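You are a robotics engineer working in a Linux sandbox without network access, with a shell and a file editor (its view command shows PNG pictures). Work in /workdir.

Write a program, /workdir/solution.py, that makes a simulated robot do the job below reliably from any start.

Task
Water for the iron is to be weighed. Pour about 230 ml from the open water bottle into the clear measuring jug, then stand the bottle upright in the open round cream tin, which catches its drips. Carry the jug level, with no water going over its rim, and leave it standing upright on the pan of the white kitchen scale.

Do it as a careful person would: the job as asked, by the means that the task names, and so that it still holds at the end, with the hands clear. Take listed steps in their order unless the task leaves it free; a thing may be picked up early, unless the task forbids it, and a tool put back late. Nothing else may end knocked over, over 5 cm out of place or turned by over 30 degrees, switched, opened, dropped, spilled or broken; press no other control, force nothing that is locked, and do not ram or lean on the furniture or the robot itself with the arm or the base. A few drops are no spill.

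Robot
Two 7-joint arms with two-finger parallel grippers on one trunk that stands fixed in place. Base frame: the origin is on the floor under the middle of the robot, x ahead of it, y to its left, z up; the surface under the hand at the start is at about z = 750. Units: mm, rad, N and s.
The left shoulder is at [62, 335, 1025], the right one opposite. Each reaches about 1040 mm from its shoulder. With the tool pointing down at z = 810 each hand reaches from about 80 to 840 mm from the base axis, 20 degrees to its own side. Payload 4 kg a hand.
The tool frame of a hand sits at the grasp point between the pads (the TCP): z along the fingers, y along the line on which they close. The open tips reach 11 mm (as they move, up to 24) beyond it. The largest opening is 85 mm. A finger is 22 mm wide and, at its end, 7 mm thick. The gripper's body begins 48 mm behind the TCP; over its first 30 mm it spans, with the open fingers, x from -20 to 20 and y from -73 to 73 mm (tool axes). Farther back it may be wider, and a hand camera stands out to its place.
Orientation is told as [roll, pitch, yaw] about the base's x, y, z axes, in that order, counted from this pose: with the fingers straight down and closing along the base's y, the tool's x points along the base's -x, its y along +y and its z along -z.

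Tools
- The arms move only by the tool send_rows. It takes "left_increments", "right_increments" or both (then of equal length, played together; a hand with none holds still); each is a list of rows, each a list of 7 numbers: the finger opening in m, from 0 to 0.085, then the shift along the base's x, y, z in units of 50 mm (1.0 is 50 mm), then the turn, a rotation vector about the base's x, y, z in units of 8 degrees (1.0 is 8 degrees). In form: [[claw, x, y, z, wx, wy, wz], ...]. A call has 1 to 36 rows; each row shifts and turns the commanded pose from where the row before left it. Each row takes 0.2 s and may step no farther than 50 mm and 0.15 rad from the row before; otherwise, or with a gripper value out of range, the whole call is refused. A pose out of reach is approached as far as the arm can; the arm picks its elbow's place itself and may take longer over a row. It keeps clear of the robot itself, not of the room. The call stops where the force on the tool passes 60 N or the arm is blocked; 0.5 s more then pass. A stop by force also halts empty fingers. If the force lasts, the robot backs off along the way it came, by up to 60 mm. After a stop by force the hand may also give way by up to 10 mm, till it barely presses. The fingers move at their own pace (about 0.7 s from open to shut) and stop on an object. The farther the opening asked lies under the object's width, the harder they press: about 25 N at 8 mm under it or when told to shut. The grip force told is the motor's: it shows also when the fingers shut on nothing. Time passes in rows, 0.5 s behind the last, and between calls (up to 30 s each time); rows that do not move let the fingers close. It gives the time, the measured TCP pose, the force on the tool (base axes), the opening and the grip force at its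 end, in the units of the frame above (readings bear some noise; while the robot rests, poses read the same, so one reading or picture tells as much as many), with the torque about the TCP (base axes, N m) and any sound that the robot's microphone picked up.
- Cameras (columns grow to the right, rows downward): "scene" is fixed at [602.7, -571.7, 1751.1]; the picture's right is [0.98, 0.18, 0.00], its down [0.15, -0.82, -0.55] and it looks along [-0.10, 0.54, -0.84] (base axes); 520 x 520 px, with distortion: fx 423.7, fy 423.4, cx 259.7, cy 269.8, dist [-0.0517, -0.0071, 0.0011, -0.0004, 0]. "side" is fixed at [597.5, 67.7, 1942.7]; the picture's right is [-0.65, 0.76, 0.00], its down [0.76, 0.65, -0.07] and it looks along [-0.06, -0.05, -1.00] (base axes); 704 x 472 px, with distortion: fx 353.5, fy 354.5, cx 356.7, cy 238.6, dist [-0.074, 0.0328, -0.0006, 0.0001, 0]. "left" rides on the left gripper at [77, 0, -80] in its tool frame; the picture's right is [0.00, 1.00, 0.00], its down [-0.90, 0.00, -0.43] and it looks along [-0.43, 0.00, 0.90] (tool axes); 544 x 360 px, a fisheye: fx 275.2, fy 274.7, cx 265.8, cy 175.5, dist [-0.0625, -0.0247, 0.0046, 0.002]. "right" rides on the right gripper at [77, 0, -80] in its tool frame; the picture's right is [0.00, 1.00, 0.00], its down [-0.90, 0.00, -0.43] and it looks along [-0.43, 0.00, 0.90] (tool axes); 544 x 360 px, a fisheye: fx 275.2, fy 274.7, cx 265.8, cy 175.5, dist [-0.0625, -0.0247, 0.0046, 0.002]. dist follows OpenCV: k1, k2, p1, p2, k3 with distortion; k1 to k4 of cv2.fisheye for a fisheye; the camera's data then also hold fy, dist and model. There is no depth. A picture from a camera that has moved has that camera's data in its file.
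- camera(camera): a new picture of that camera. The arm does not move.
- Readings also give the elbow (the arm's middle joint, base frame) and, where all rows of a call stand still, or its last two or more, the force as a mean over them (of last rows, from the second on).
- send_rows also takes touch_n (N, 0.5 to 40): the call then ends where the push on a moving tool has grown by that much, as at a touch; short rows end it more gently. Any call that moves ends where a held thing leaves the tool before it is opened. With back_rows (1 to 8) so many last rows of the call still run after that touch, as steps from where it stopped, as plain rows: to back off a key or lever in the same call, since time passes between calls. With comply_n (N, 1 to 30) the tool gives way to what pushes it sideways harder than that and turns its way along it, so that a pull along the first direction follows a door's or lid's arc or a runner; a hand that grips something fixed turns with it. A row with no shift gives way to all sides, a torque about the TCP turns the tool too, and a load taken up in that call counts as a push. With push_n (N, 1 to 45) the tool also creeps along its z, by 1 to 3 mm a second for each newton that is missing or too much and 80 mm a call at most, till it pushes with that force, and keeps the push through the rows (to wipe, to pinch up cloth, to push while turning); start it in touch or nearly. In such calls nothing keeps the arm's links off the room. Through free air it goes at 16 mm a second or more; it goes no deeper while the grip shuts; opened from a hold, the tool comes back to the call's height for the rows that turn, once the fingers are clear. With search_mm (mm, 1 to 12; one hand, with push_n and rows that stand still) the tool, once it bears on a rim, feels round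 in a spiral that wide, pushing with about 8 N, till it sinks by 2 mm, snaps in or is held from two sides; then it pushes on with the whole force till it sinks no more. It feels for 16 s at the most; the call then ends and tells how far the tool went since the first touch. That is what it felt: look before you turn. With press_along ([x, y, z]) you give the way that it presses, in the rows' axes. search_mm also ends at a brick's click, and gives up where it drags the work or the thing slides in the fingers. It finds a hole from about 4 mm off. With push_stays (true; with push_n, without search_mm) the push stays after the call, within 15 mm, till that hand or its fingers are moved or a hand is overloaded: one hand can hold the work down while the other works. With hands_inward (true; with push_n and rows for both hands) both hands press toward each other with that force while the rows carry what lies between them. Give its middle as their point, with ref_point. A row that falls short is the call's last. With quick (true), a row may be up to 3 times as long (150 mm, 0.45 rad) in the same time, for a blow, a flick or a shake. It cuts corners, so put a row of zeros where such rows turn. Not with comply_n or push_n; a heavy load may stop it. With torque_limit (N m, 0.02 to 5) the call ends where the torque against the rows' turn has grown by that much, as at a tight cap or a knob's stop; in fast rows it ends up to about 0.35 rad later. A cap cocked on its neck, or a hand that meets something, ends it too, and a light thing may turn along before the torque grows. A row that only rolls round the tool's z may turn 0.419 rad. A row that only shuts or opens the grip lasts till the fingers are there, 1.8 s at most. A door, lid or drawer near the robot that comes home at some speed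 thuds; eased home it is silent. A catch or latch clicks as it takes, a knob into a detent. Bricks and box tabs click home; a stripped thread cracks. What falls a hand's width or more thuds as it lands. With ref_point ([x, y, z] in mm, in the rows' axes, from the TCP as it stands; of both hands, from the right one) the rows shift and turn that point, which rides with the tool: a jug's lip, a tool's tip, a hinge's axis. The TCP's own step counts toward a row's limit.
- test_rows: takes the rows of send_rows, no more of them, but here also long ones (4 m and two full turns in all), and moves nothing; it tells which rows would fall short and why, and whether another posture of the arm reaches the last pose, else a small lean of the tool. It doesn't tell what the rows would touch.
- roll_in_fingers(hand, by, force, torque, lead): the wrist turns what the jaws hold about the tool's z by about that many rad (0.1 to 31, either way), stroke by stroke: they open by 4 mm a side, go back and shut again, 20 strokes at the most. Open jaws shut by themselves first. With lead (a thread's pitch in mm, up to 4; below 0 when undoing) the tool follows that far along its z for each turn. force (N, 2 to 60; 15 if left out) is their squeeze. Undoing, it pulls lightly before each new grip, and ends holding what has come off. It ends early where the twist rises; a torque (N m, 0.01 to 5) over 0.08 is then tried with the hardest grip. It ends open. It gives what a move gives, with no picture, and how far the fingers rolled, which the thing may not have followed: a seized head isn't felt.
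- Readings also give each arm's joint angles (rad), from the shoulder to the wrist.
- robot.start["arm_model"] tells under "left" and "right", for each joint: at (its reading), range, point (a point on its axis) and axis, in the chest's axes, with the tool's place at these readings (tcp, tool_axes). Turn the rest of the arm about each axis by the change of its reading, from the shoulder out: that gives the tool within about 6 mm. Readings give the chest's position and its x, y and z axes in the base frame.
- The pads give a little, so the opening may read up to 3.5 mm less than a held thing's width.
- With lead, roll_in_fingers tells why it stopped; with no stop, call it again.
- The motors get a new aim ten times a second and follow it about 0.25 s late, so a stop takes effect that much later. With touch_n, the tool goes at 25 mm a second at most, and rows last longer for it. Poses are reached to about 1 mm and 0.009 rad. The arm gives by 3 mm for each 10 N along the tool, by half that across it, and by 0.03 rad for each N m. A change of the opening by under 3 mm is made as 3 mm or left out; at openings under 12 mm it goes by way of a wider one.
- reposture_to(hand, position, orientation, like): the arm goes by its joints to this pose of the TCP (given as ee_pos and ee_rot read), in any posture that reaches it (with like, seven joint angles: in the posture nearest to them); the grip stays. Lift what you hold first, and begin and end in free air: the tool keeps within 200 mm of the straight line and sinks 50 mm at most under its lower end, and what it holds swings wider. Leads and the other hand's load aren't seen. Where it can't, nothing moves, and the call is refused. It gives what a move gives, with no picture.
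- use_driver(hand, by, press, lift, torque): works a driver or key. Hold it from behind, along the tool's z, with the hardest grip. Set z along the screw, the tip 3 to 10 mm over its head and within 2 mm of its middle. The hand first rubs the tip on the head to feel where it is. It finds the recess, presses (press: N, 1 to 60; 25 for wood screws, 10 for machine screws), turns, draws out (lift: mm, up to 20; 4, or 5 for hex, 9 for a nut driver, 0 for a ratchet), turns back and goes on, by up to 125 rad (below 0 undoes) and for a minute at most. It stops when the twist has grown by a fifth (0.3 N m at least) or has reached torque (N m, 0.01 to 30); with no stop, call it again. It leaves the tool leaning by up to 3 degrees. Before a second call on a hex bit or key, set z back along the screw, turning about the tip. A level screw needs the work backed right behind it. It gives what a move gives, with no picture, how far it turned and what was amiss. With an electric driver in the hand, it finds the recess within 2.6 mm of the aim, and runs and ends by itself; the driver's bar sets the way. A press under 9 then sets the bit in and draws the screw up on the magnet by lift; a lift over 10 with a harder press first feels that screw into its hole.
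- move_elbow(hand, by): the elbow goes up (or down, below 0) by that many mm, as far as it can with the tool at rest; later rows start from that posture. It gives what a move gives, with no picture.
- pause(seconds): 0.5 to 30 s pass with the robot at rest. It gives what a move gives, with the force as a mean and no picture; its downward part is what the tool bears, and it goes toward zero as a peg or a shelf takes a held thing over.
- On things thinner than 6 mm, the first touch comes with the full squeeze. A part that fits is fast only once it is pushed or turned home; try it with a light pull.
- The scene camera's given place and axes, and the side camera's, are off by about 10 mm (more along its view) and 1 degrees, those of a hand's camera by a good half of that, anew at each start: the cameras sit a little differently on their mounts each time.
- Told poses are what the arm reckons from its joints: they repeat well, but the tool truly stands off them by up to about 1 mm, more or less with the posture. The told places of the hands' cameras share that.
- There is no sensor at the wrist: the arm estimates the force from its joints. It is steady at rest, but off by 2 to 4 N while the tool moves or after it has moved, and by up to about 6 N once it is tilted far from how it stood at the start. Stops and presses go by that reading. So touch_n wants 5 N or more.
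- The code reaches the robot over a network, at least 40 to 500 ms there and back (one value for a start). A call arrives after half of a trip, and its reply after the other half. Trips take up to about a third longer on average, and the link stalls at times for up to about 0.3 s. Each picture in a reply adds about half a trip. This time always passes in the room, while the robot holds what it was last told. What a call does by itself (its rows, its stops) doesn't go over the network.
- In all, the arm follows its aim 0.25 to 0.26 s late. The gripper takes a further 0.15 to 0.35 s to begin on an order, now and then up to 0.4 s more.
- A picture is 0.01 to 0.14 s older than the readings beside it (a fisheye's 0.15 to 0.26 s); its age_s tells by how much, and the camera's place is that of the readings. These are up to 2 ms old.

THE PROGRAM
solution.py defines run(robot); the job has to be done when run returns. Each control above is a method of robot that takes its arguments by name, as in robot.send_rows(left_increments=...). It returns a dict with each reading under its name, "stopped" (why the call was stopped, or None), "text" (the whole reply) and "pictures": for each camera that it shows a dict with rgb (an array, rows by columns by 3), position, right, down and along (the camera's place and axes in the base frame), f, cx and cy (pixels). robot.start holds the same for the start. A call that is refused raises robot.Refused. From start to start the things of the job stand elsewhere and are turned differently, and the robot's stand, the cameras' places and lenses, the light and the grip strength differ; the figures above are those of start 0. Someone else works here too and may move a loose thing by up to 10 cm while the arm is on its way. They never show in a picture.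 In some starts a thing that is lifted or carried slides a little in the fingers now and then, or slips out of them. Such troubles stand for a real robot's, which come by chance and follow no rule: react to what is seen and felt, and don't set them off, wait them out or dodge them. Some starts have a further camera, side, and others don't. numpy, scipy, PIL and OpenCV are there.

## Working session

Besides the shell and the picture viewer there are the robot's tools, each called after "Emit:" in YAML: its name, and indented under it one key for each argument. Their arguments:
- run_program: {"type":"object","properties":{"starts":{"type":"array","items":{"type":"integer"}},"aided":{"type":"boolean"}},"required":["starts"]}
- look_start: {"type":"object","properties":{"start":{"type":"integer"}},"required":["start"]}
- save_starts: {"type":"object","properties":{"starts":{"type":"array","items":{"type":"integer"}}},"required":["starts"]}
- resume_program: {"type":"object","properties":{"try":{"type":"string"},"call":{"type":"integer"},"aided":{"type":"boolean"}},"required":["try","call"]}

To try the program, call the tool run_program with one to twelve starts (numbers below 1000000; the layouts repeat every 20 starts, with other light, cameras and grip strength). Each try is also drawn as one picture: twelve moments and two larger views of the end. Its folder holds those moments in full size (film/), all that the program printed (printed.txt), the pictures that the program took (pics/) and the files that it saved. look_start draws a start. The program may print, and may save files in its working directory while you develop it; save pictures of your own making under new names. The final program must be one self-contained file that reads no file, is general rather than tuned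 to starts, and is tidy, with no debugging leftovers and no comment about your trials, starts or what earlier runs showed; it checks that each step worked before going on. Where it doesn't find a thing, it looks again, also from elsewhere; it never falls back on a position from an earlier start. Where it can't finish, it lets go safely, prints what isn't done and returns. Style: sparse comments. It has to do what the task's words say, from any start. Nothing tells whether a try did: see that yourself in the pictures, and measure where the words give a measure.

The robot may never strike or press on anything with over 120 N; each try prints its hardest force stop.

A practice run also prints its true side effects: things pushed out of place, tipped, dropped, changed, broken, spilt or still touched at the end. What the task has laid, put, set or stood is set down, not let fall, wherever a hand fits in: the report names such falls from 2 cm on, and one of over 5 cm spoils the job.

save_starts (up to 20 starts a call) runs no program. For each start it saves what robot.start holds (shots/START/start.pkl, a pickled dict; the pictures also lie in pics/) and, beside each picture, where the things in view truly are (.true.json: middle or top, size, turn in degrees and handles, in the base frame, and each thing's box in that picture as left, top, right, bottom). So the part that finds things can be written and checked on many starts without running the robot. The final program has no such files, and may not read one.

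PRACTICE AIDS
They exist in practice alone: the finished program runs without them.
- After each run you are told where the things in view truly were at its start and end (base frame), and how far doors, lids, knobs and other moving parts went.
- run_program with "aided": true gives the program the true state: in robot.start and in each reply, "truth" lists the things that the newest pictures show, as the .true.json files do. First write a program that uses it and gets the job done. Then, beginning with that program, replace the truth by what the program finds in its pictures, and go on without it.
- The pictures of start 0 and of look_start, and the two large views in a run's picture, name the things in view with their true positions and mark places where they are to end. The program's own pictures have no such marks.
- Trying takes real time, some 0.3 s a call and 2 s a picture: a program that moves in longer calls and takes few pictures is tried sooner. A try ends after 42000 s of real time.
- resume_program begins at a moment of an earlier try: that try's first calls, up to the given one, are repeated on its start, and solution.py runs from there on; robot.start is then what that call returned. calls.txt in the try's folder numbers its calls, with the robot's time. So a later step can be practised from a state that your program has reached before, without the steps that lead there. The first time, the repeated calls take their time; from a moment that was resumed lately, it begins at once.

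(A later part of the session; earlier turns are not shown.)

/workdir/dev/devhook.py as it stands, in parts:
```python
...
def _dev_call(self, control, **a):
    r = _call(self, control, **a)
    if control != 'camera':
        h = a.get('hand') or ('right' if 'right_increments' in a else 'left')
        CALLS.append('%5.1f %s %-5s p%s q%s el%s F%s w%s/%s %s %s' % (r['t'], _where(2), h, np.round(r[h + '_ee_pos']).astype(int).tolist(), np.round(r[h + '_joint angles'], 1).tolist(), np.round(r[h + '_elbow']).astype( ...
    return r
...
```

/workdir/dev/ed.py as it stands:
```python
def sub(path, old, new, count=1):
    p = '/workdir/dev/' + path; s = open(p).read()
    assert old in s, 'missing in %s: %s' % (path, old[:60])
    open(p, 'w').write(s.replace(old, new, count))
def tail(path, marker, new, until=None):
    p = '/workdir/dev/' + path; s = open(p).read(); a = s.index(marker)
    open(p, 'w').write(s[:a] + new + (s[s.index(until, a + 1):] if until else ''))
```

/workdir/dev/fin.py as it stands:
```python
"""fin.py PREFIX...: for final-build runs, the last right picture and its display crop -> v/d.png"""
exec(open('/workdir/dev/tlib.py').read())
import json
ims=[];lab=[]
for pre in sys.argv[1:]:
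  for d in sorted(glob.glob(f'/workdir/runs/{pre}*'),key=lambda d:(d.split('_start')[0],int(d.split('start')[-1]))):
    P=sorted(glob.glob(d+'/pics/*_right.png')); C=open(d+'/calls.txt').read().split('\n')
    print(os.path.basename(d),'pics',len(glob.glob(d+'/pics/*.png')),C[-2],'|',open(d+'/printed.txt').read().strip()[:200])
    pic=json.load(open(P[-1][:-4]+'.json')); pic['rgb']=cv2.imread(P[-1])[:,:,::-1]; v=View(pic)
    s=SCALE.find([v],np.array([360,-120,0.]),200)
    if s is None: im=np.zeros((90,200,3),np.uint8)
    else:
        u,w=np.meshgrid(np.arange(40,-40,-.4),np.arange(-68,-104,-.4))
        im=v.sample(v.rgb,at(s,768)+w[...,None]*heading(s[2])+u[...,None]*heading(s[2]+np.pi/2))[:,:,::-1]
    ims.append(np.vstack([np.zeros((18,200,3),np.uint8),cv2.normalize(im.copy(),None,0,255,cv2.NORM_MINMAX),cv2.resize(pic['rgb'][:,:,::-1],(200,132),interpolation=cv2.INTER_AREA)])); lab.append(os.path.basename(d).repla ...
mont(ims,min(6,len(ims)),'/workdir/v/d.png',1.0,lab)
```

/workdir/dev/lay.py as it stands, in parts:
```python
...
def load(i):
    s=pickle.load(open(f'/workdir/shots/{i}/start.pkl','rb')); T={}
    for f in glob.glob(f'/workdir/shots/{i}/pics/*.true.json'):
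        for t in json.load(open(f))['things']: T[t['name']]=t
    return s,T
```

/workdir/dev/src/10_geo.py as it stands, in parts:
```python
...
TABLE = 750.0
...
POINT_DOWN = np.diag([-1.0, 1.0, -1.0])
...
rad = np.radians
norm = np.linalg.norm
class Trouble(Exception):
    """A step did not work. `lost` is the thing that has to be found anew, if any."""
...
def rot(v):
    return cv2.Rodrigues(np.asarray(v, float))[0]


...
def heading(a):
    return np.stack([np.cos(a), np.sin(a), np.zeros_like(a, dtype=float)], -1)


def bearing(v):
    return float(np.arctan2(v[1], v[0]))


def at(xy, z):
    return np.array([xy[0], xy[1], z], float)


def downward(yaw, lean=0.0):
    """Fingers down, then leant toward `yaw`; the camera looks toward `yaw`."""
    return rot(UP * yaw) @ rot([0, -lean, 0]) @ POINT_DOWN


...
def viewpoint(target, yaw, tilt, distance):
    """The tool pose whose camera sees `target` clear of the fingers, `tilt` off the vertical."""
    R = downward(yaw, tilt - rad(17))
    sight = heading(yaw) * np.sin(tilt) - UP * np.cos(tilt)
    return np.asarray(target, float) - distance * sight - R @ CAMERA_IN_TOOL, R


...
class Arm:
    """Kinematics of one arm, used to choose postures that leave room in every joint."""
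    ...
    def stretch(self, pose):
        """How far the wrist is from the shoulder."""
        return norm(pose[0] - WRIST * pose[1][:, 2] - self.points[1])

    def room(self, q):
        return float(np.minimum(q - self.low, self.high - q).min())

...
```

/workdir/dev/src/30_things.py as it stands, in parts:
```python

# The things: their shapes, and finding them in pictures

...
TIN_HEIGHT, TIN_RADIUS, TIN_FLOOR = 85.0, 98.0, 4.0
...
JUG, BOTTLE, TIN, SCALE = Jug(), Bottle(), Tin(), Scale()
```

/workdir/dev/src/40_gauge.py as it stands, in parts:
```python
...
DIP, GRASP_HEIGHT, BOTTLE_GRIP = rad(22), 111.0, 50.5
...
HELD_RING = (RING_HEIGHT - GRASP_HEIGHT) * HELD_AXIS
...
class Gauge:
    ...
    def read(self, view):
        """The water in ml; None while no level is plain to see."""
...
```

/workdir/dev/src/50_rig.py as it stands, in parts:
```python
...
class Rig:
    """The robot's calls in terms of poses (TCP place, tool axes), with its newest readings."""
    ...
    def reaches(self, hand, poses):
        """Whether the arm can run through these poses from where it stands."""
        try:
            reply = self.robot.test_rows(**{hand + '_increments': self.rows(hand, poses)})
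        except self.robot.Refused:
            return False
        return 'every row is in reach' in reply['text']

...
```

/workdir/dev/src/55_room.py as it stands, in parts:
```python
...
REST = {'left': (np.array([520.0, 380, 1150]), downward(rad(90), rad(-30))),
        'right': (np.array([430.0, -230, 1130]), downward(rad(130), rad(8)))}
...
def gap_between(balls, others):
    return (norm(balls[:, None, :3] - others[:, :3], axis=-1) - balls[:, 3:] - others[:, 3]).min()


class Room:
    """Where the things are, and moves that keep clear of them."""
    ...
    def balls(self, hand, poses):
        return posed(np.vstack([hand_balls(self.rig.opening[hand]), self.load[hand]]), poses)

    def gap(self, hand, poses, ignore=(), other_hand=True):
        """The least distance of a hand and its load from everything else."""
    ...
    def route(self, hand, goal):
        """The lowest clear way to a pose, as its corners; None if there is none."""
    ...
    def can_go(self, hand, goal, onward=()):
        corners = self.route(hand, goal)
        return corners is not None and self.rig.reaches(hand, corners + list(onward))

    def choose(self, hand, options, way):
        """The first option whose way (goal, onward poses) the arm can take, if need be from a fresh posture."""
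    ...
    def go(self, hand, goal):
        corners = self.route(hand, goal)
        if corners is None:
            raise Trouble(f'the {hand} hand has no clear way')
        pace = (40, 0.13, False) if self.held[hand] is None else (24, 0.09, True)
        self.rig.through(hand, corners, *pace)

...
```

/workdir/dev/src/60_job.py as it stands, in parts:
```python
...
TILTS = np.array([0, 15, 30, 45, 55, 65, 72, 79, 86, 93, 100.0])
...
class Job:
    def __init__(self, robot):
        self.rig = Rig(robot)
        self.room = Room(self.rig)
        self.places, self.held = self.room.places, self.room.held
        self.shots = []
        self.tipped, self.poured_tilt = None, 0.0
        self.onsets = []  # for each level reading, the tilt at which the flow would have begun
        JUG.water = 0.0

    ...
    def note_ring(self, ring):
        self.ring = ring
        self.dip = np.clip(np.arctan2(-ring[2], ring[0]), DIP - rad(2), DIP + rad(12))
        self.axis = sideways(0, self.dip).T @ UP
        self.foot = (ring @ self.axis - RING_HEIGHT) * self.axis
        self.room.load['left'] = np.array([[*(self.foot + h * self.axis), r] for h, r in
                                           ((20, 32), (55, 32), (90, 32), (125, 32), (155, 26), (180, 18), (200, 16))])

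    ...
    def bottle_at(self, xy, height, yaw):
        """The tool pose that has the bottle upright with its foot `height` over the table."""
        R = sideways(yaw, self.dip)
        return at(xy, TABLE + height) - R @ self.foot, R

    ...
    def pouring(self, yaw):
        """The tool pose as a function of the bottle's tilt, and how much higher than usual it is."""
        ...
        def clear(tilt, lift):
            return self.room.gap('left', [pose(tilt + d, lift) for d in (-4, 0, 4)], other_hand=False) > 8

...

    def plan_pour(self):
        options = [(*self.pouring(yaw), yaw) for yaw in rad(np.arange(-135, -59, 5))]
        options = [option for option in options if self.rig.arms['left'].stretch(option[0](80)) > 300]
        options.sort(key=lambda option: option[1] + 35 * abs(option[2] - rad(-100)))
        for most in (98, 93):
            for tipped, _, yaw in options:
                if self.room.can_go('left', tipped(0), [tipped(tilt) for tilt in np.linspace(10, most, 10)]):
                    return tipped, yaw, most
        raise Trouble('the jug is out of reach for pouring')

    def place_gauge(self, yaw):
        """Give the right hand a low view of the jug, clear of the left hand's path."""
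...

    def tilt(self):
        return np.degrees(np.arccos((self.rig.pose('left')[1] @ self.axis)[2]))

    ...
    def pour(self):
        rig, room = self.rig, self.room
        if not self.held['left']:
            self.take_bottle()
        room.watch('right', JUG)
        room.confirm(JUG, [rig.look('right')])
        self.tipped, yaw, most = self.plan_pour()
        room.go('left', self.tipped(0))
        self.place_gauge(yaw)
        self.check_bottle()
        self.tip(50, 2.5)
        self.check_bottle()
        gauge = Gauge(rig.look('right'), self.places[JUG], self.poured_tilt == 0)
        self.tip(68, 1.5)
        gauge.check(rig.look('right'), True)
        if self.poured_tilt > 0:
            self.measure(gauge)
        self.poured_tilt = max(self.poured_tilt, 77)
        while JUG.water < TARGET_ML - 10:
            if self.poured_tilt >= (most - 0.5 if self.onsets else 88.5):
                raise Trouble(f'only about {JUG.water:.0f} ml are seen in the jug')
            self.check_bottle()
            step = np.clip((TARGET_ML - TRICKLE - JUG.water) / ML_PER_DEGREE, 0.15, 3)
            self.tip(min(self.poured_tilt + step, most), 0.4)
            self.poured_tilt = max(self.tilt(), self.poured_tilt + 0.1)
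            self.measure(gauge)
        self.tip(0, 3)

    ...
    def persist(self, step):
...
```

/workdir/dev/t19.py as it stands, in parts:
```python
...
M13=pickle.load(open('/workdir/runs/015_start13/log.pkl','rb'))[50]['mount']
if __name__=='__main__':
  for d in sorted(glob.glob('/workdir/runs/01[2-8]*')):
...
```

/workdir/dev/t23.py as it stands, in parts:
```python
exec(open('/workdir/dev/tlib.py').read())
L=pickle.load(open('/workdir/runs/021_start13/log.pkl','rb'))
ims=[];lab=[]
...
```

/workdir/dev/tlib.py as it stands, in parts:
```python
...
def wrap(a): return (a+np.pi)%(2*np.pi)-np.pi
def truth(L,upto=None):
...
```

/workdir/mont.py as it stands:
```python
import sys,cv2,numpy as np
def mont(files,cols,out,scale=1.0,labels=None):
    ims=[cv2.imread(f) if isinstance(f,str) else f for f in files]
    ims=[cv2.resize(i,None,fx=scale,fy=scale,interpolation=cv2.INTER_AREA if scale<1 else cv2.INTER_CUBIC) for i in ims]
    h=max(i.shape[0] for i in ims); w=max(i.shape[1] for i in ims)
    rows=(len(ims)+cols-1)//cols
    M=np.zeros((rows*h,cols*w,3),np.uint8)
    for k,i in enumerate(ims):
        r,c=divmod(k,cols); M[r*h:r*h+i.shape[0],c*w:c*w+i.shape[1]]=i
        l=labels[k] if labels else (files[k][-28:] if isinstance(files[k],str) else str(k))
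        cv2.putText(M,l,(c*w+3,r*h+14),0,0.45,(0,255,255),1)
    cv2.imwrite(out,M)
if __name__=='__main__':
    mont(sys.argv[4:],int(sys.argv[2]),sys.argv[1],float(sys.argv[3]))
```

```bash
cd /workdir/dev; python3 fin.py 024; cat ../runs/024_start309/calls.txt | awk '{printf "%s:%s:%s ", $1,$2,substr($4,1,4)}'; echo; cd ../runs/024_start309/pics; for f in *.json; do python3 -c "
import json,sys; j=json.load(open('$f')); print('$f',j['position'],j['along'])"; done | cut -c1-90
```

```text
024_start225 pics 48 134 240.5 s send_rows | Done, with about 226 ml in the jug.
024_start246 pics 42 106 212.9 s send_rows | Done, with about 228 ml in the jug.
024_start267 pics 42 107 194.0 s send_rows | Done, with about 226 ml in the jug.
024_start288 pics 42 106 209.1 s send_rows | Done, with about 227 ml in the jug.
024_start309 pics 25 109 138.9 s reposture_to | While letting go: the left hand stopped short (out of reach).
Stopped: there is no room to watch the jug. Not done: pouring the water; standing the bottle in the tin; putting the jug on the scale.
024_start333 pics 42 106 187.2 s send_rows | Done, with about 235 ml in the jug.
024_start356 pics 42 109 195.3 s send_rows | Done, with about 236 ml in the jug.
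1:2.3:repo 2:2.4:came 3:4.9:repo 4:4.9:came 5:5.0:test 6:7.2:send 7:7.2:came 8:7.3:test 9:9.7:send 10:9.7:came 11:9.8:test 12:12.6:send 13:12.6:came 14:12.7:test 15:15.5:send 16:15.5:came 17:15.6:test 18:18.6:send 19:18.6:came 20:18.7:test 21:20.4:send 22:38.1:test 23:39.7:send 24:39.8:came 25:42.0:send 26:42.0:came 27:44.0:send 28:46.5:send 29:46.5:came 30:48.6:send 31:48.7:came 32:48.8:test 33:51.5:send 34:51.6:came 35:52.1:test 36:56.5:send 37:58.0:send 38:60.4:repo 39:60.5:test 40:63.2:send 41:63.2:came 42:63.7:test 43:64.5:send 44:66.0:send 45:68.2:repo 46:68.3:test 47:70.4:send 48:70.5:came 49:71.0:test 50:71.7:send 51:72.5:send 52:74.8:repo 53:74.9:test 54:77.6:send 55:77.6:came 56:78.1:test 57:79.0:send 58:80.5:send 59:83.0:repo 60:83.0:test 61:85.0:send 62:85.0:came 63:85.5:test 64:86.3:send 65:87.0:send 66:89.5:repo 67:89.6:test 68:91.7:send 69:91.8:came 70:92.2:test 71:93.0:send 72:93.8:send 73:96.2:repo 74:96.2:test 75:98.3:send 76:98.4:came 77:98.9:test 78:99.6:send 79:100.4:send 80:102.8:repo 81:102.9:test 82:104.9:send 83:104.9:came 84:105.4:test 85:106.1:send 86:106.9:send 87:109.3:repo 88:109.4:test 89:112.1:send 90:112.1:came 91:112.6:test 92:113.3:send 93:114.8:send 94:117.3:repo 95:117.4:test 96:119.5:send 97:119.6:came 98:120.0:test 99:120.7:send 100:121.5:send 101:123.9:repo 102:124.0:test 103:128.3:send 104:131.9:send 105:132.8:send 106:135.6:send 107:137.3:send 108:138.0:send 109:138.9:repo 
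000_left.json [315.0, 240.5, 1250.8] [0.4325, 0.0014, -0.9017]
000_right.json [293.9, -67.1, 1268.5] [0.4309, 0.0002, -0.9024]
000_scene.json [782.0, -693.3, 1692.3] [-0.2583, 0.684, -0.6822]
000_side.json [605.8, 279.3, 1974.7] [-0.1287, -0.25, -0.9597]
002_right.json [343.3, -146.9, 1171.3] [0.3445, -0.0633, -0.9366]
004_left.json [542.8, 130.4, 1154.2] [0.7233, -0.0033, -0.6906]
008_left.json [465.9, 46.2, 1190.9] [0.2257, 0.273, -0.9352]
011_left.json [560.0, 259.5, 1180.5] [0.0329, -0.3728, -0.9274]
015_right.json [540.5, -19.8, 1176.1] [-0.0005, -0.4011, -0.9161]
018_right.json [444.3, 90.3, 1187.2] [-0.276, -0.0523, -0.9597]
022_right.json [505.4, -143.5, 1151.1] [-0.2365, 0.6464, -0.7254]
028_left.json [507.2, 401.8, 1056.9] [0.025, -0.676, -0.7364]
030_left.json [511.3, 330.6, 988.6] [0.0239, -0.6756, -0.7369]
034_left.json [512.5, 266.4, 962.0] [0.0241, -0.6762, -0.7363]
036_left.json [513.4, 265.5, 985.8] [0.0223, -0.6743, -0.7382]
040_right.json [409.2, -46.9, 1177.0] [-0.4392, 0.4398, -0.7833]
049_right.json [411.6, -43.9, 1176.9] [-0.4375, 0.4384, -0.7851]
057_right.json [412.4, -42.6, 1176.2] [-0.4427, 0.437, -0.783]
065_right.json [412.3, -42.8, 1177.5] [-0.4358, 0.4347, -0.7881]
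073_right.json [408.2, -44.7, 1176.9] [-0.4405, 0.4361, -0.7847]
082_right.json [410.3, -41.0, 1176.6] [-0.4438, 0.4356, -0.7832]
090_right.json [411.2, -40.2, 1176.7] [-0.4377, 0.4318, -0.7887]
098_right.json [408.7, -43.8, 1176.3] [-0.4439, 0.4381, -0.7816]
106_right.json [411.0, -42.1, 1177.3] [-0.4351, 0.4372, -0.7871]
114_right.json [408.2, -44.7, 1176.9] [-0.4364, 0.438, -0.7859]
```

View /workdir/v/d.png

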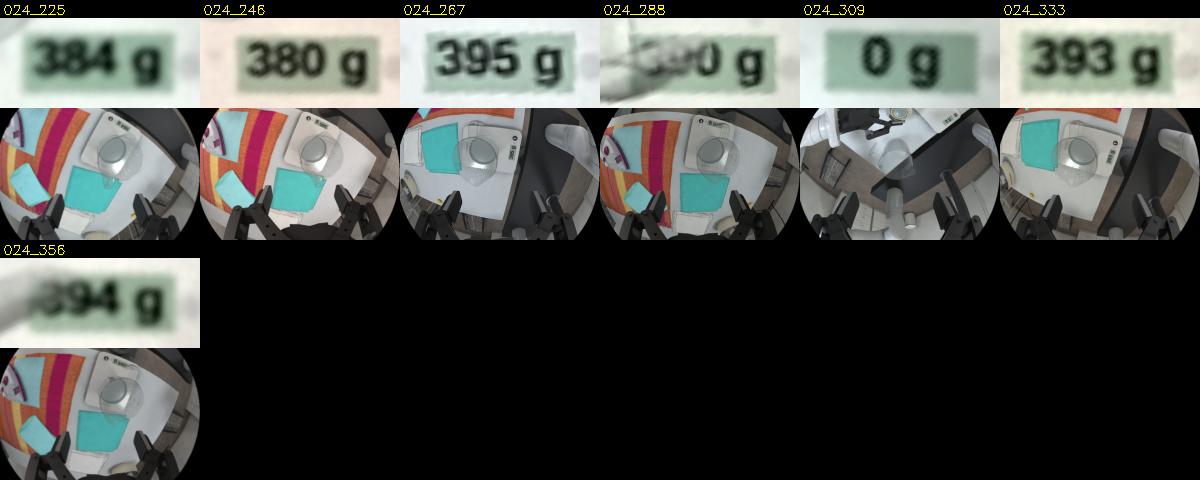

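View /workdir/runs/024_start309/film.png

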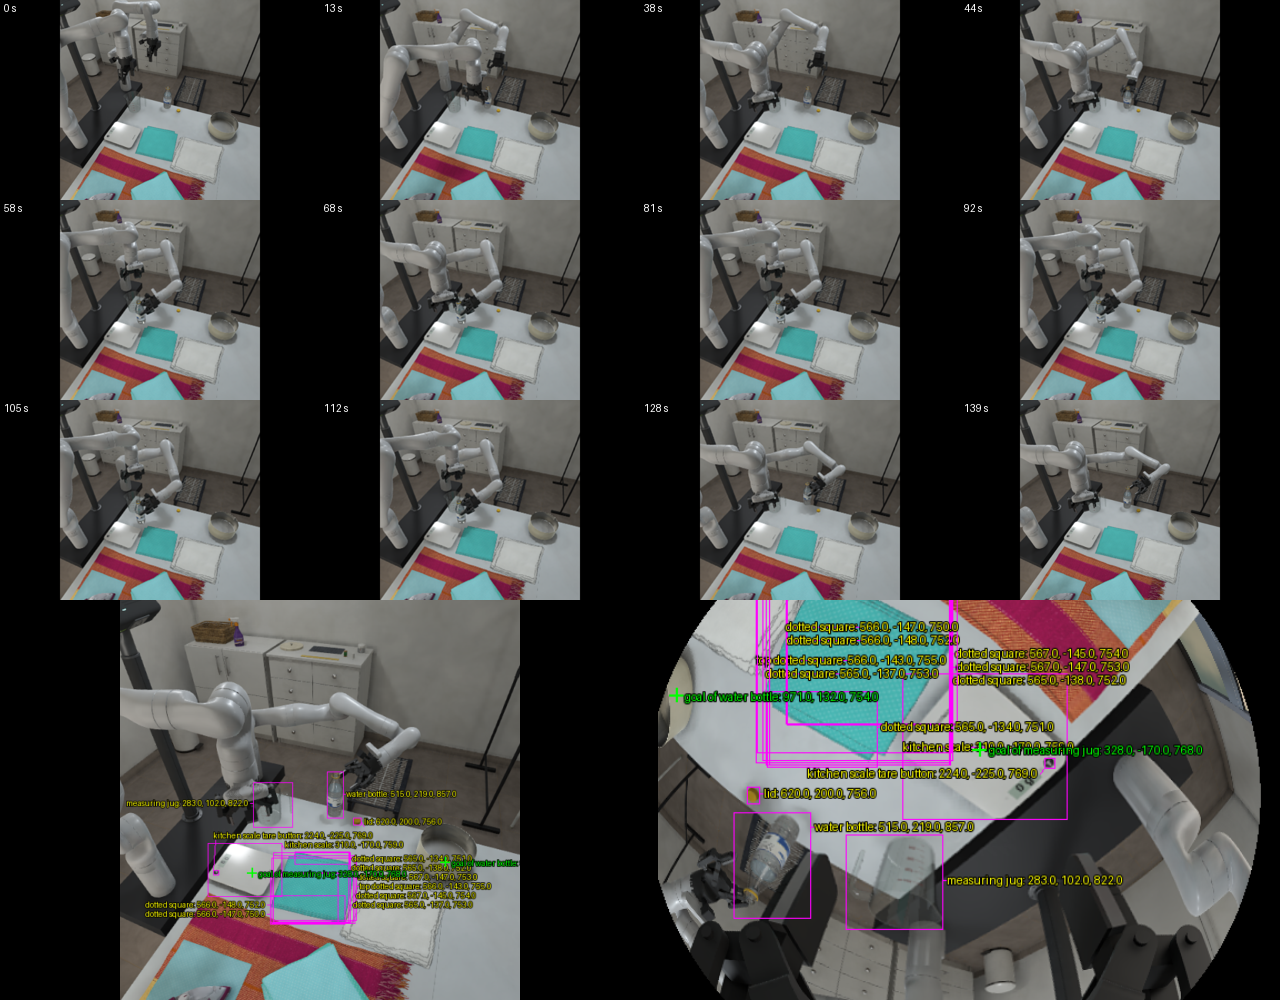

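```bash
cd /workdir/dev; ls; grep -n -E "plan_pour|place_gauge|go<pour|tip<pour" ../runs/013_start9/moves.txt | head -8 | cut -c1-170; cat > t24.py <<'E'
exec(open('/workdir/dev/tlib.py').read())
S=pickle.load(open('/workdir/runs/013_start9/start.pkl','rb'))
class Rb:
    start=S
    class Refused(Exception): pass
job=Job(Rb()); room,rig=job.room,job.rig
job.places.update({JUG:np.array([267.6,96.1,rad(21)]),BOTTLE:np.array([516,217,0.]),TIN:np.array([971,132,0.]),SCALE:np.array([310,-170,0.])})
job.held['left']=BOTTLE; rig.opening['left']=BOTTLE_GRIP; job.note_ring(HELD_RING)
rig.state['left_ee_pos']=[516,600,1300]
for yaw in rad(np.arange(-135,-59,5)):
    tipped,cost=job.pouring(yaw); path=room.balls('left',map(tipped,TILTS))
    A=200+np.array([-45,-30,-15,0,15,30,45,60,75])
    poses=[(at(job.places[JUG],TABLE+130)-140*heading(a),downward(a,rad(32))) for a in yaw+rad(A)]
    print(round(np.degrees(yaw)),'cost %.0f'%(cost+35*abs(yaw-rad(-100))),'str %.0f'%rig.arms['left'].stretch(tipped(80)),' '.join('%4.0f/%-4.0f'%(room.gap('right',[p],other_hand=False),gap_between(room.balls('right',[p]),path)) for p in poses))
print(A)
E
python3 t24.py
```

```text
build.sh
calib.py
cam.py
devhook.py
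e1.py
e2.py
e3.py
e4.py
ed.py
exp_base.py
faults.py
feas.py
feas2.py
fin.py
final_v1.py
fix0.pkl
ih.py
inhand.py
kin.py
lay.py
probe.py
probe_job.py
rep.py
showlog.py
sol_014.py
src
survey.py
t1.py
t10.py
t11.py
t12.py
t13.py
t14.py
t15.py
t16.py
t17.py
t18.py
t19.py
t2.py
t20.py
t21.py
t22.py
t23.py
t3.py
t4.py
t5.py
t6.py
t7.py
t8.py
t9.py
tg.py
tlib.py
true_ml.json
18: 52.8 go<pour left  p[420, -4, 896] q[-0.3, 1.2, -0.9, 1.5, -0.4, 1.1, 2.1] el[432, 443, 1187] F[0.0, 1.8, -7.6] w57.6/18.0  
19: 55.3 go<place_gauge right p[271, -40, 880] q[0.4, 0.3, -0.1, 2.4, -1.3, 0.4, -0.9] el[171, -287, 1428] F[1.9, -1.2, 3.1] w85.1/0.1  
20: 60.0 tip<pour left  p[375, 28, 930] q[-0.7, 1.4, -1.3, 2.0, -0.1, 0.6, 2.7] el[376, 596, 1105] F[-0.9, 2.1, -5.9] w58.0/18.8  
30: 76.0 go<pour left  p[462, 57, 896] q[-0.4, 1.2, -0.9, 1.4, -0.2, 1.3, 2.0] el[428, 480, 1164] F[-0.9, 0.6, -7.7] w57.6/17.8  
31: 78.6 go<place_gauge right p[277, 25, 880] q[0.2, 0.4, -0.8, 2.4, -0.8, -0.1, -1.9] el[225, -297, 1411] F[1.1, 0.7, -0.8] w85.1/0.1  
32: 83.3 tip<pour left  p[417, 88, 924] q[-0.8, 1.4, -1.2, 1.8, -0.1, 0.8, 2.7] el[350, 626, 1102] F[-0.8, 1.2, -9.1] w58.0/18.4  
33: 86.5 tip<pour left  p[411, 93, 935] q[-0.9, 1.7, -1.5, 1.9, 0.3, 0.8, 2.7] el[323, 657, 990] F[-0.4, 3.9, -7.6] w58.0/18.7  
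34: 93.2 tip<pour left  p[413, 90, 933] q[-0.9, 1.8, -1.6, 1.9, 0.4, 0.8, 2.8] el[312, 653, 928] F[-1.1, 3.2, -7.8] w58.0/18.5  
-135 cost 23 str 429  -12/132   -12/123   -12/102   -12/77      7/46     44/11     72/-33    72/-36    71/-51 
-130 cost 27 str 410  -12/133   -12/124   -12/105    -6/79     18/49     58/11     72/-33    72/-36    63/-51 
-125 cost 33 str 387  -12/133   -12/125   -12/107    -0/84     30/50     72/11     72/-33    72/-36    56/-51 
-120 cost 37 str 365  -12/133   -12/126   -12/110     7/85     44/50     72/11     72/-33    71/-36    49/-51 
-115 cost 40 str 344  -12/137   -12/130    -6/112    18/85     58/50     72/11     72/-33    63/-37    42/-54 
-110 cost 41 str 321  -12/139   -12/132    -0/113    30/86     72/51     72/11     72/-33    56/-37    36/-53 
-105 cost 38 str 299  -12/139   -12/132     7/113    44/86     72/51     72/11     71/-33    49/-37    32/-53 
-100 cost 35 str 276  -12/139    -6/132    18/113    58/86     72/51     72/11     63/-33    42/-37    29/-53 
-95 cost 38 str 253  -12/139    -0/132    30/113    72/86     72/51     72/11     56/-33    36/-37    27/-53 
-90 cost 42 str 229  -12/139     7/132    44/113    72/86     72/51     71/11     49/-33    32/-37    28/-53 
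-85 cost 45 str 206   -6/139    18/132    58/113    72/86     72/51     63/11     42/-33    29/-37    30/-53 
-80 cost 44 str 183   -0/138    30/131    72/113    72/86     72/51     56/11     36/-33    27/-37    34/-54 
-75 cost 43 str 161    7/140    44/132    72/111    72/85     71/50     49/11     32/-33    28/-36    39/-51 
-70 cost 53 str 139   18/139    58/132    72/111    72/84     63/50     42/11     29/-33    30/-36    36/-51 
-65 cost 56 str 118   30/139    72/132    72/111    72/84     56/50     36/11     27/-33    34/-36    31/-51 
-60 cost 60 str 96   44/139    72/132    72/111    71/85     49/50     32/11     28/-33    39/-36    28/-51 
[155 170 185 200 215 230 245 260 275]
```

```bash
cd /workdir/dev; python3 - <<'E'
exec(open('ed.py').read())
f='src/60_job.py'
s=open(f).read()
a=s.index("    def plan_pour(self):"); b=s.index("    def tilt(self):")
s=s[:a]+'''    def gauge_poses(self, tipped, yaw):
        """Poses that give the right hand a low view of the jug, clear of the left hand's path."""
        room, path = self.room, self.room.balls('left', map(tipped, TILTS))
        poses = [(at(self.places[JUG], TABLE + 130) - 140 * heading(a), downward(a, rad(32)))
                 for a in yaw + rad(200 + np.array([0, -15, 15, 22, -30, -45]))]
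        return [pose for pose in poses if room.gap('right', [pose], other_hand=False) > 20
                and gap_between(room.balls('right', [pose]), path) > 20]

    def plan_pour(self):
        """A way to pour that the left arm can take, and from where the right hand can watch it."""
        options = [(*self.pouring(yaw), yaw) for yaw in rad(np.arange(-135, -59, 5))]
        options = [option for option in options if self.rig.arms['left'].stretch(option[0](80)) > 300]
        options.sort(key=lambda o: o[1] + 35 * abs(o[2] - rad(-100)) + 200 * self.failed_yaws.count(o[2]))
        for most in (98, 93):
            for tipped, _, yaw in options:
                poses = self.gauge_poses(tipped, yaw)
                if poses and self.room.can_go('left', tipped(0), [tipped(tilt) for tilt in np.linspace(10, most, 10)]):
                    return tipped, yaw, most, poses
        raise Trouble('the jug is out of reach for pouring')

    def take_positions(self):
        """Bring the upright bottle beside the jug and the right hand to its lookout; returns the utmost tilt."""
        self.tipped, yaw, most, poses = self.plan_pour()
        self.failed_yaws.append(yaw)
        self.room.go('left', self.tipped(0))
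        pose = self.room.choose('right', poses, lambda pose: (pose,))
        if pose is None:
            raise Trouble('there is no room to watch the jug')
        self.room.go('right', pose)
        self.failed_yaws.pop()
        return most

'''+s[b:]
s=s.replace("""        self.tipped, yaw, most = self.plan_pour()
        room.go('left', self.tipped(0))
        self.place_gauge(yaw)
""","""        most = self.take_positions()
""")
s=s.replace("self.tipped, self.poured_tilt = None, 0.0\n","self.tipped, self.poured_tilt, self.failed_yaws = None, 0.0, []\n")
open(f,'w').write(s)
E
cat > mock.py <<'E'
"""Planning sweep with a mock robot: geometry exact, reach by wrist distance only."""
exec(open('/workdir/dev/tlib.py').read())
import collections
STARTS=[]
for d in sorted(glob.glob('/workdir/runs/01[2-4]*')):
    if os.path.exists(d+'/log.pkl'):
        L=pickle.load(open(d+'/log.pkl','rb')); T=truth(L,7); S=pickle.load(open(d+'/start.pkl','rb')); S.pop('pictures')
        if len(T)==4: STARTS.append((d[14:],T,S))
STARTS=list({n.split('start')[1]:(n,T,S) for n,T,S in STARTS}.values())
class Mock:
    class Refused(Exception): pass
    def __init__(s,S):
        s.start=dict(S); s.st=dict(S); s.arms={h:Arm(S,h) for h in('left','right')}
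    def pose(s,h): return np.array(s.st[h+'_ee_pos'],float),Rotation.from_euler('xyz',s.st[h+'_ee_rot']).as_matrix()@POINT_DOWN
    def put(s,h,p): s.st[h+'_ee_pos']=p[0]; s.st[h+'_ee_rot']=Rotation.from_matrix(p[1]@POINT_DOWN).as_euler('xyz')
    def walk(s,a):
        h='left' if 'left_increments' in a else 'right'; p,R=s.pose(h); P=[]
        for r in a[h+'_increments']:
            p=p+50*np.array(r[1:4]); R=rot(np.array(r[4:])*rad(8))@R; P.append((p,R))
        return h,P,(a[h+'_increments'] or [[.085]])[-1][0]
    def test_rows(s,**a):
        h,P,_=s.walk(a); return dict(text='every row is in reach' if all(230<s.arms[h].stretch(p)<745 for p in P) else 'no')
    def send_rows(s,**a):
        h,P,w=s.walk(a)
        if P: s.put(h,P[-1])
        s.st[h+'_grip_width']=85 if w>.08 else 56 if h=='left' else 4.5; s.st[h+'_grip_force']=0 if w>.08 else 18
        return dict(s.st,stopped=None)
    def reposture_to(s,hand,position,orientation,like): s.st[hand+'_ee_pos']=position; s.st[hand+'_ee_rot']=orientation; return dict(s.st,stopped=None)
    def pause(s,seconds): return dict(s.st)
Rig.look=lambda s,c:None
Room.confirm=lambda s,*a:None
Arm.posture=lambda s,p,n:n
def ring_in_hand(v,p): return None
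class Gauge:
    def __init__(s,*a): pass
    def check(s,*a): pass
    def read(s,v): return (JOB.poured_tilt-78)*21
TR=[]
_ti=Trouble.__init__
def ti(s,w,lost=None): _ti(s,w,lost); TR.append(w)
Trouble.__init__=ti
_w=Room.watch
def w(s,h,t,*a):
    r=_w(s,h,t,*a)
    if not r: TR.append('nowatch '+t.name)
    return r
Room.watch=w
Room.search=lambda s,t:None
def sample(rng):
    while True:
        n,T,S=STARTS[rng.integers(len(STARTS))]; T={k:v.copy() for k,v in T.items()}
        k=rng.choice(['jug','jug','bottle','tin','scale']); T[k]+=rng.uniform(20,100)*heading(rng.uniform(0,6.28))
        if rng.random()<.5: T['jug'][2]=rng.uniform(0,6.28)
        for v in T.values(): v[:2]+=rng.normal(0,1.5,2)
        edge=[t for n_,t,_ in STARTS if n_==n][0]['scale'][0]-125
        th=dict(jug=JUG,bottle=BOTTLE,tin=TIN,scale=SCALE); C={k:[(T[k]+o*heading(T[k][2]),r) for o,r,_ in th[k].posts] for k in T}
        if T['jug'][0]<edge+55 or T['scale'][0]<edge+90: continue
        if all(norm((p-q)[:2])>r+s_+10 for a in C for b in C if a<b for p,r in C[a] for q,s_ in C[b]): return n,{th[k]:v for k,v in T.items()},S
def trial(seed):
    global JOB
    n,T,S=sample(np.random.default_rng(seed)); m=Mock(S); m.put('right',REST['right']); m.put('left',viewpoint(at((580,40),800),rad(95),rad(-30),440)); m.start=dict(m.st)
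    JOB=job=Job(m); job.places.update({k:v.copy() for k,v in T.items()}); TR.clear(); res='ok'
    for step in (job.pour,job.stand_bottle,job.weigh):
        try: job.persist(step)
        except Trouble as e: res='FAIL '+step.__name__; break
    return res,list(dict.fromkeys(TR)),{k.name:np.round([*v[:2],np.degrees(wrap(v[2]))]).astype(int).tolist() for k,v in T.items()}
if __name__=='__main__':
    from multiprocessing import Pool
    a,b=map(int,sys.argv[1:3]); R=Pool(2).map(trial,range(a,b)); print(len(STARTS),collections.Counter((r[0],*r[1]) for r in R))
    for i,r in enumerate(R):
        if r[0]!='ok': print(a+i,r[0],r[1][-1],r[2])
E
export OMP_NUM_THREADS=1 OPENBLAS_NUM_THREADS=1; time python3 mock.py 0 300 2>&1 | cut -c1-900 | tail -40
```

```text
/workdir/dev/src/60_job.py:155: RuntimeWarning: invalid value encountered in arccos
  return np.degrees(np.arccos((self.rig.pose('left')[1] @ self.axis)[2]))
/workdir/dev/src/60_job.py:155: RuntimeWarning: invalid value encountered in arccos
  return np.degrees(np.arccos((self.rig.pose('left')[1] @ self.axis)[2]))
multiprocessing.pool.RemoteTraceback: 
"""
Traceback (most recent call last):
  File "/workdir/dev/mock.py", line 64, in trial
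    try: job.persist(step)
         ~~~~~~~~~~~^^^^^^
  File "/workdir/dev/src/60_job.py", line 356, in persist
    return step()
  File "/workdir/dev/src/60_job.py", line 182, in pour
    self.tip(50, 2.5)
    ~~~~~~~~^^^^^^^^^
  File "/workdir/dev/src/60_job.py", line 158, in tip
    tilts = np.linspace(self.tilt(), tilt, int(abs(tilt - self.tilt()) / step) + 2)[1:]
                                           ~~~^^^^^^^^^^^^^^^^^^^^^^^^^^^^^^^^
ValueError: cannot convert float NaN to integer
"""

The above exception was the direct cause of the following exception:

Traceback (most recent call last):
  File "/workdir/dev/mock.py", line 69, in <module>
    a,b=map(int,sys.argv[1:3]); R=Pool(2).map(trial,range(a,b)); print(len(STARTS),collections.Counter((r[0],*r[1]) for r in R))
                                  ~~~~~~~~~~~^^^^^^^^^^^^^^^^^^
ValueError: cannot convert float NaN to integer
real	0m8.694s
user	0m15.181s
sys	0m0.518s
```

```bash
cd /workdir/dev; python3 - <<'E'
exec(open('ed.py').read())
sub('src/60_job.py',"np.arccos((self.rig.pose('left')[1] @ self.axis)[2])","np.arccos(min((self.rig.pose('left')[1] @ self.axis)[2], 1))")
E
grep -n "arccos\|arcsin\|sqrt" src/*.py | cut -c1-150; export OMP_NUM_THREADS=1 OPENBLAS_NUM_THREADS=1; time python3 mock.py 0 400 2>&1 | cut -c1-1100 | tail -50
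```

```text
src/30_things.py:46:    spread = np.arccos(np.clip(at_camera / norm(toward, axis=1), -1, 1))
src/30_things.py:197:    edge = np.arccos(np.minimum(RING_RADIUS / distance, 0.3))[:, None]
src/60_job.py:155:        return np.degrees(np.arccos(min((self.rig.pose('left')[1] @ self.axis)[2], 1)))
18 Counter({('ok',): 384, ('FAIL pour', 'there is no room to take the bottle'): 12, ('FAIL stand_bottle', 'the tin is out of reach'): 4})
28 FAIL pour there is no room to take the bottle {'jug': [447, 114, 18], 'bottle': [584, 63, 0], 'tin': [939, 119, 0], 'scale': [368, -259, 0]}
30 FAIL pour there is no room to take the bottle {'jug': [452, 110, 175], 'bottle': [576, 74, 0], 'tin': [873, 123, 0], 'scale': [310, -219, 0]}
35 FAIL pour there is no room to take the bottle {'jug': [462, 54, 175], 'bottle': [575, 72, 0], 'tin': [874, 122, 0], 'scale': [309, -223, 0]}
100 FAIL pour there is no room to take the bottle {'jug': [321, 124, 158], 'bottle': [433, 108, 0], 'tin': [910, 82, 0], 'scale': [309, -218, 0]}
164 FAIL pour there is no room to take the bottle {'jug': [447, 115, -16], 'bottle': [587, 63, 0], 'tin': [940, 115, 0], 'scale': [365, -243, 0]}
172 FAIL stand_bottle the tin is out of reach {'jug': [251, 192, 171], 'bottle': [552, 197, 0], 'tin': [1013, 297, 0], 'scale': [310, -18, 0]}
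188 FAIL pour there is no room to take the bottle {'jug': [437, 82, -127], 'bottle': [548, 39, 0], 'tin': [973, 129, 0], 'scale': [362, -170, 0]}
201 FAIL stand_bottle the tin is out of reach {'jug': [516, 100, 32], 'bottle': [751, 44, 0], 'tin': [972, 148, 0], 'scale': [410, -172, 0]}
250 FAIL pour there is no room to take the bottle {'jug': [460, 182, 8], 'bottle': [546, 39, 0], 'tin': [972, 132, 0], 'scale': [360, -170, 0]}
266 FAIL pour there is no room to take the bottle {'jug': [441, 117, 121], 'bottle': [544, 40, 0], 'tin': [976, 133, 0], 'scale': [361, -171, 0]}
289 FAIL pour there is no room to take the bottle {'jug': [444, 113, -38], 'bottle': [587, 62, 0], 'tin': [941, 120, 0], 'scale': [354, -143, 0]}
306 FAIL pour there is no room to take the bottle {'jug': [413, 189, 179], 'bottle': [540, 184, 0], 'tin': [981, 209, 0], 'scale': [409, -121, 0]}
311 FAIL stand_bottle the tin is out of reach {'jug': [292, 189, 65], 'bottle': [553, 195, 0], 'tin': [1014, 298, 0], 'scale': [309, -18, 0]}
349 FAIL stand_bottle the tin is out of reach {'jug': [330, 240, 65], 'bottle': [551, 196, 0], 'tin': [1069, 236, 0], 'scale': [309, -21, 0]}
357 FAIL pour there is no room to take the bottle {'jug': [478, 143, -75], 'bottle': [586, 63, 0], 'tin': [940, 119, 0], 'scale': [361, -170, 0]}
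366 FAIL pour there is no room to take the bottle {'jug': [508, 120, 94], 'bottle': [626, 122, 0], 'tin': [918, 148, 0], 'scale': [361, -171, 0]}
real	1m9.329s
user	2m14.247s
sys	0m0.202s
```

```bash
cd /workdir/dev; cat > t25.py <<'E'
exec(open('mock.py').read().split("if __name__")[0])
_ts=Job.tin_spot
def ts(self):
    try: return _ts(self)
    except Trouble:
        if len(TR)==1:
            rig,room=self.rig,self.room; tin=at(self.places[TIN],0); y=bearing(tin-rig.arms['left'].points[1])
            print('left',rig.pose('left')[0],'right',rig.pose('right')[0],rig.pose('right')[1][:,2]*10,'gap now',room.gap('left',[rig.pose('left')]))
            for n in (12,50):
                g=self.bottle_at(tin-n*heading(y),TIN_HEIGHT+35,y); c=room.route('left',g)
                print('  ',n,'gap %.0f'%room.gap('left',[g]),'stretch %.0f %.0f'%(rig.arms['left'].stretch(g),rig.arms['left'].stretch(self.bottle_at(tin-n*heading(y),0,y))),c and [(p[0][2].round(),round(rig.arms['left'].stretch(p))) for p in c])
        raise
Job.tin_spot=ts
for s in (172,201,311,349): print(trial(s)[0])
E
python3 t25.py; grep -h "lower<stand" ../runs/01[2-4]*/moves.txt | awk '{print $4,$5,$6}' | sort -t[ -k2 -n | tail -3
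```

```text
left [430.7 160.2 896. ] right [ 655.1  200.9 1075. ] [ 8.9  2.4 -3.9] gap now 11.0
   12 gap 23 stretch 663 661 None
   50 gap 9 stretch 625 623 None
FAIL stand_bottle
left [680.5  23.5 896. ] right [ 756.4  -68.3 1151.9] [ 3.9  3.9 -8.4] gap now 11.0
   12 gap 23 stretch 637 635 [(np.float64(981.0), 748), (np.float64(981.0), 637), (np.float64(981.0), 637)]
   50 gap 23 stretch 599 597 [(np.float64(981.0), 748), (np.float64(981.0), 599), (np.float64(981.0), 599)]
FAIL stand_bottle
left [470.9 157.  896. ] right [ 656.4  202.6 1075. ] [ 8.9  2.4 -3.9] gap now 11.0
   12 gap 23 stretch 664 662 None
   50 gap 8 stretch 627 624 None
FAIL stand_bottle
left [509.7 208.  896. ] right [ 698.9  235.5 1075. ] [ 9.2  0.  -3.9] gap now 11.0
   12 gap 12 stretch 723 721 None
   50 gap -19 stretch 685 683 None
FAIL stand_bottle
p[971, 212, 873]
p[974, 300, 866]
p[974, 300, 866]
```

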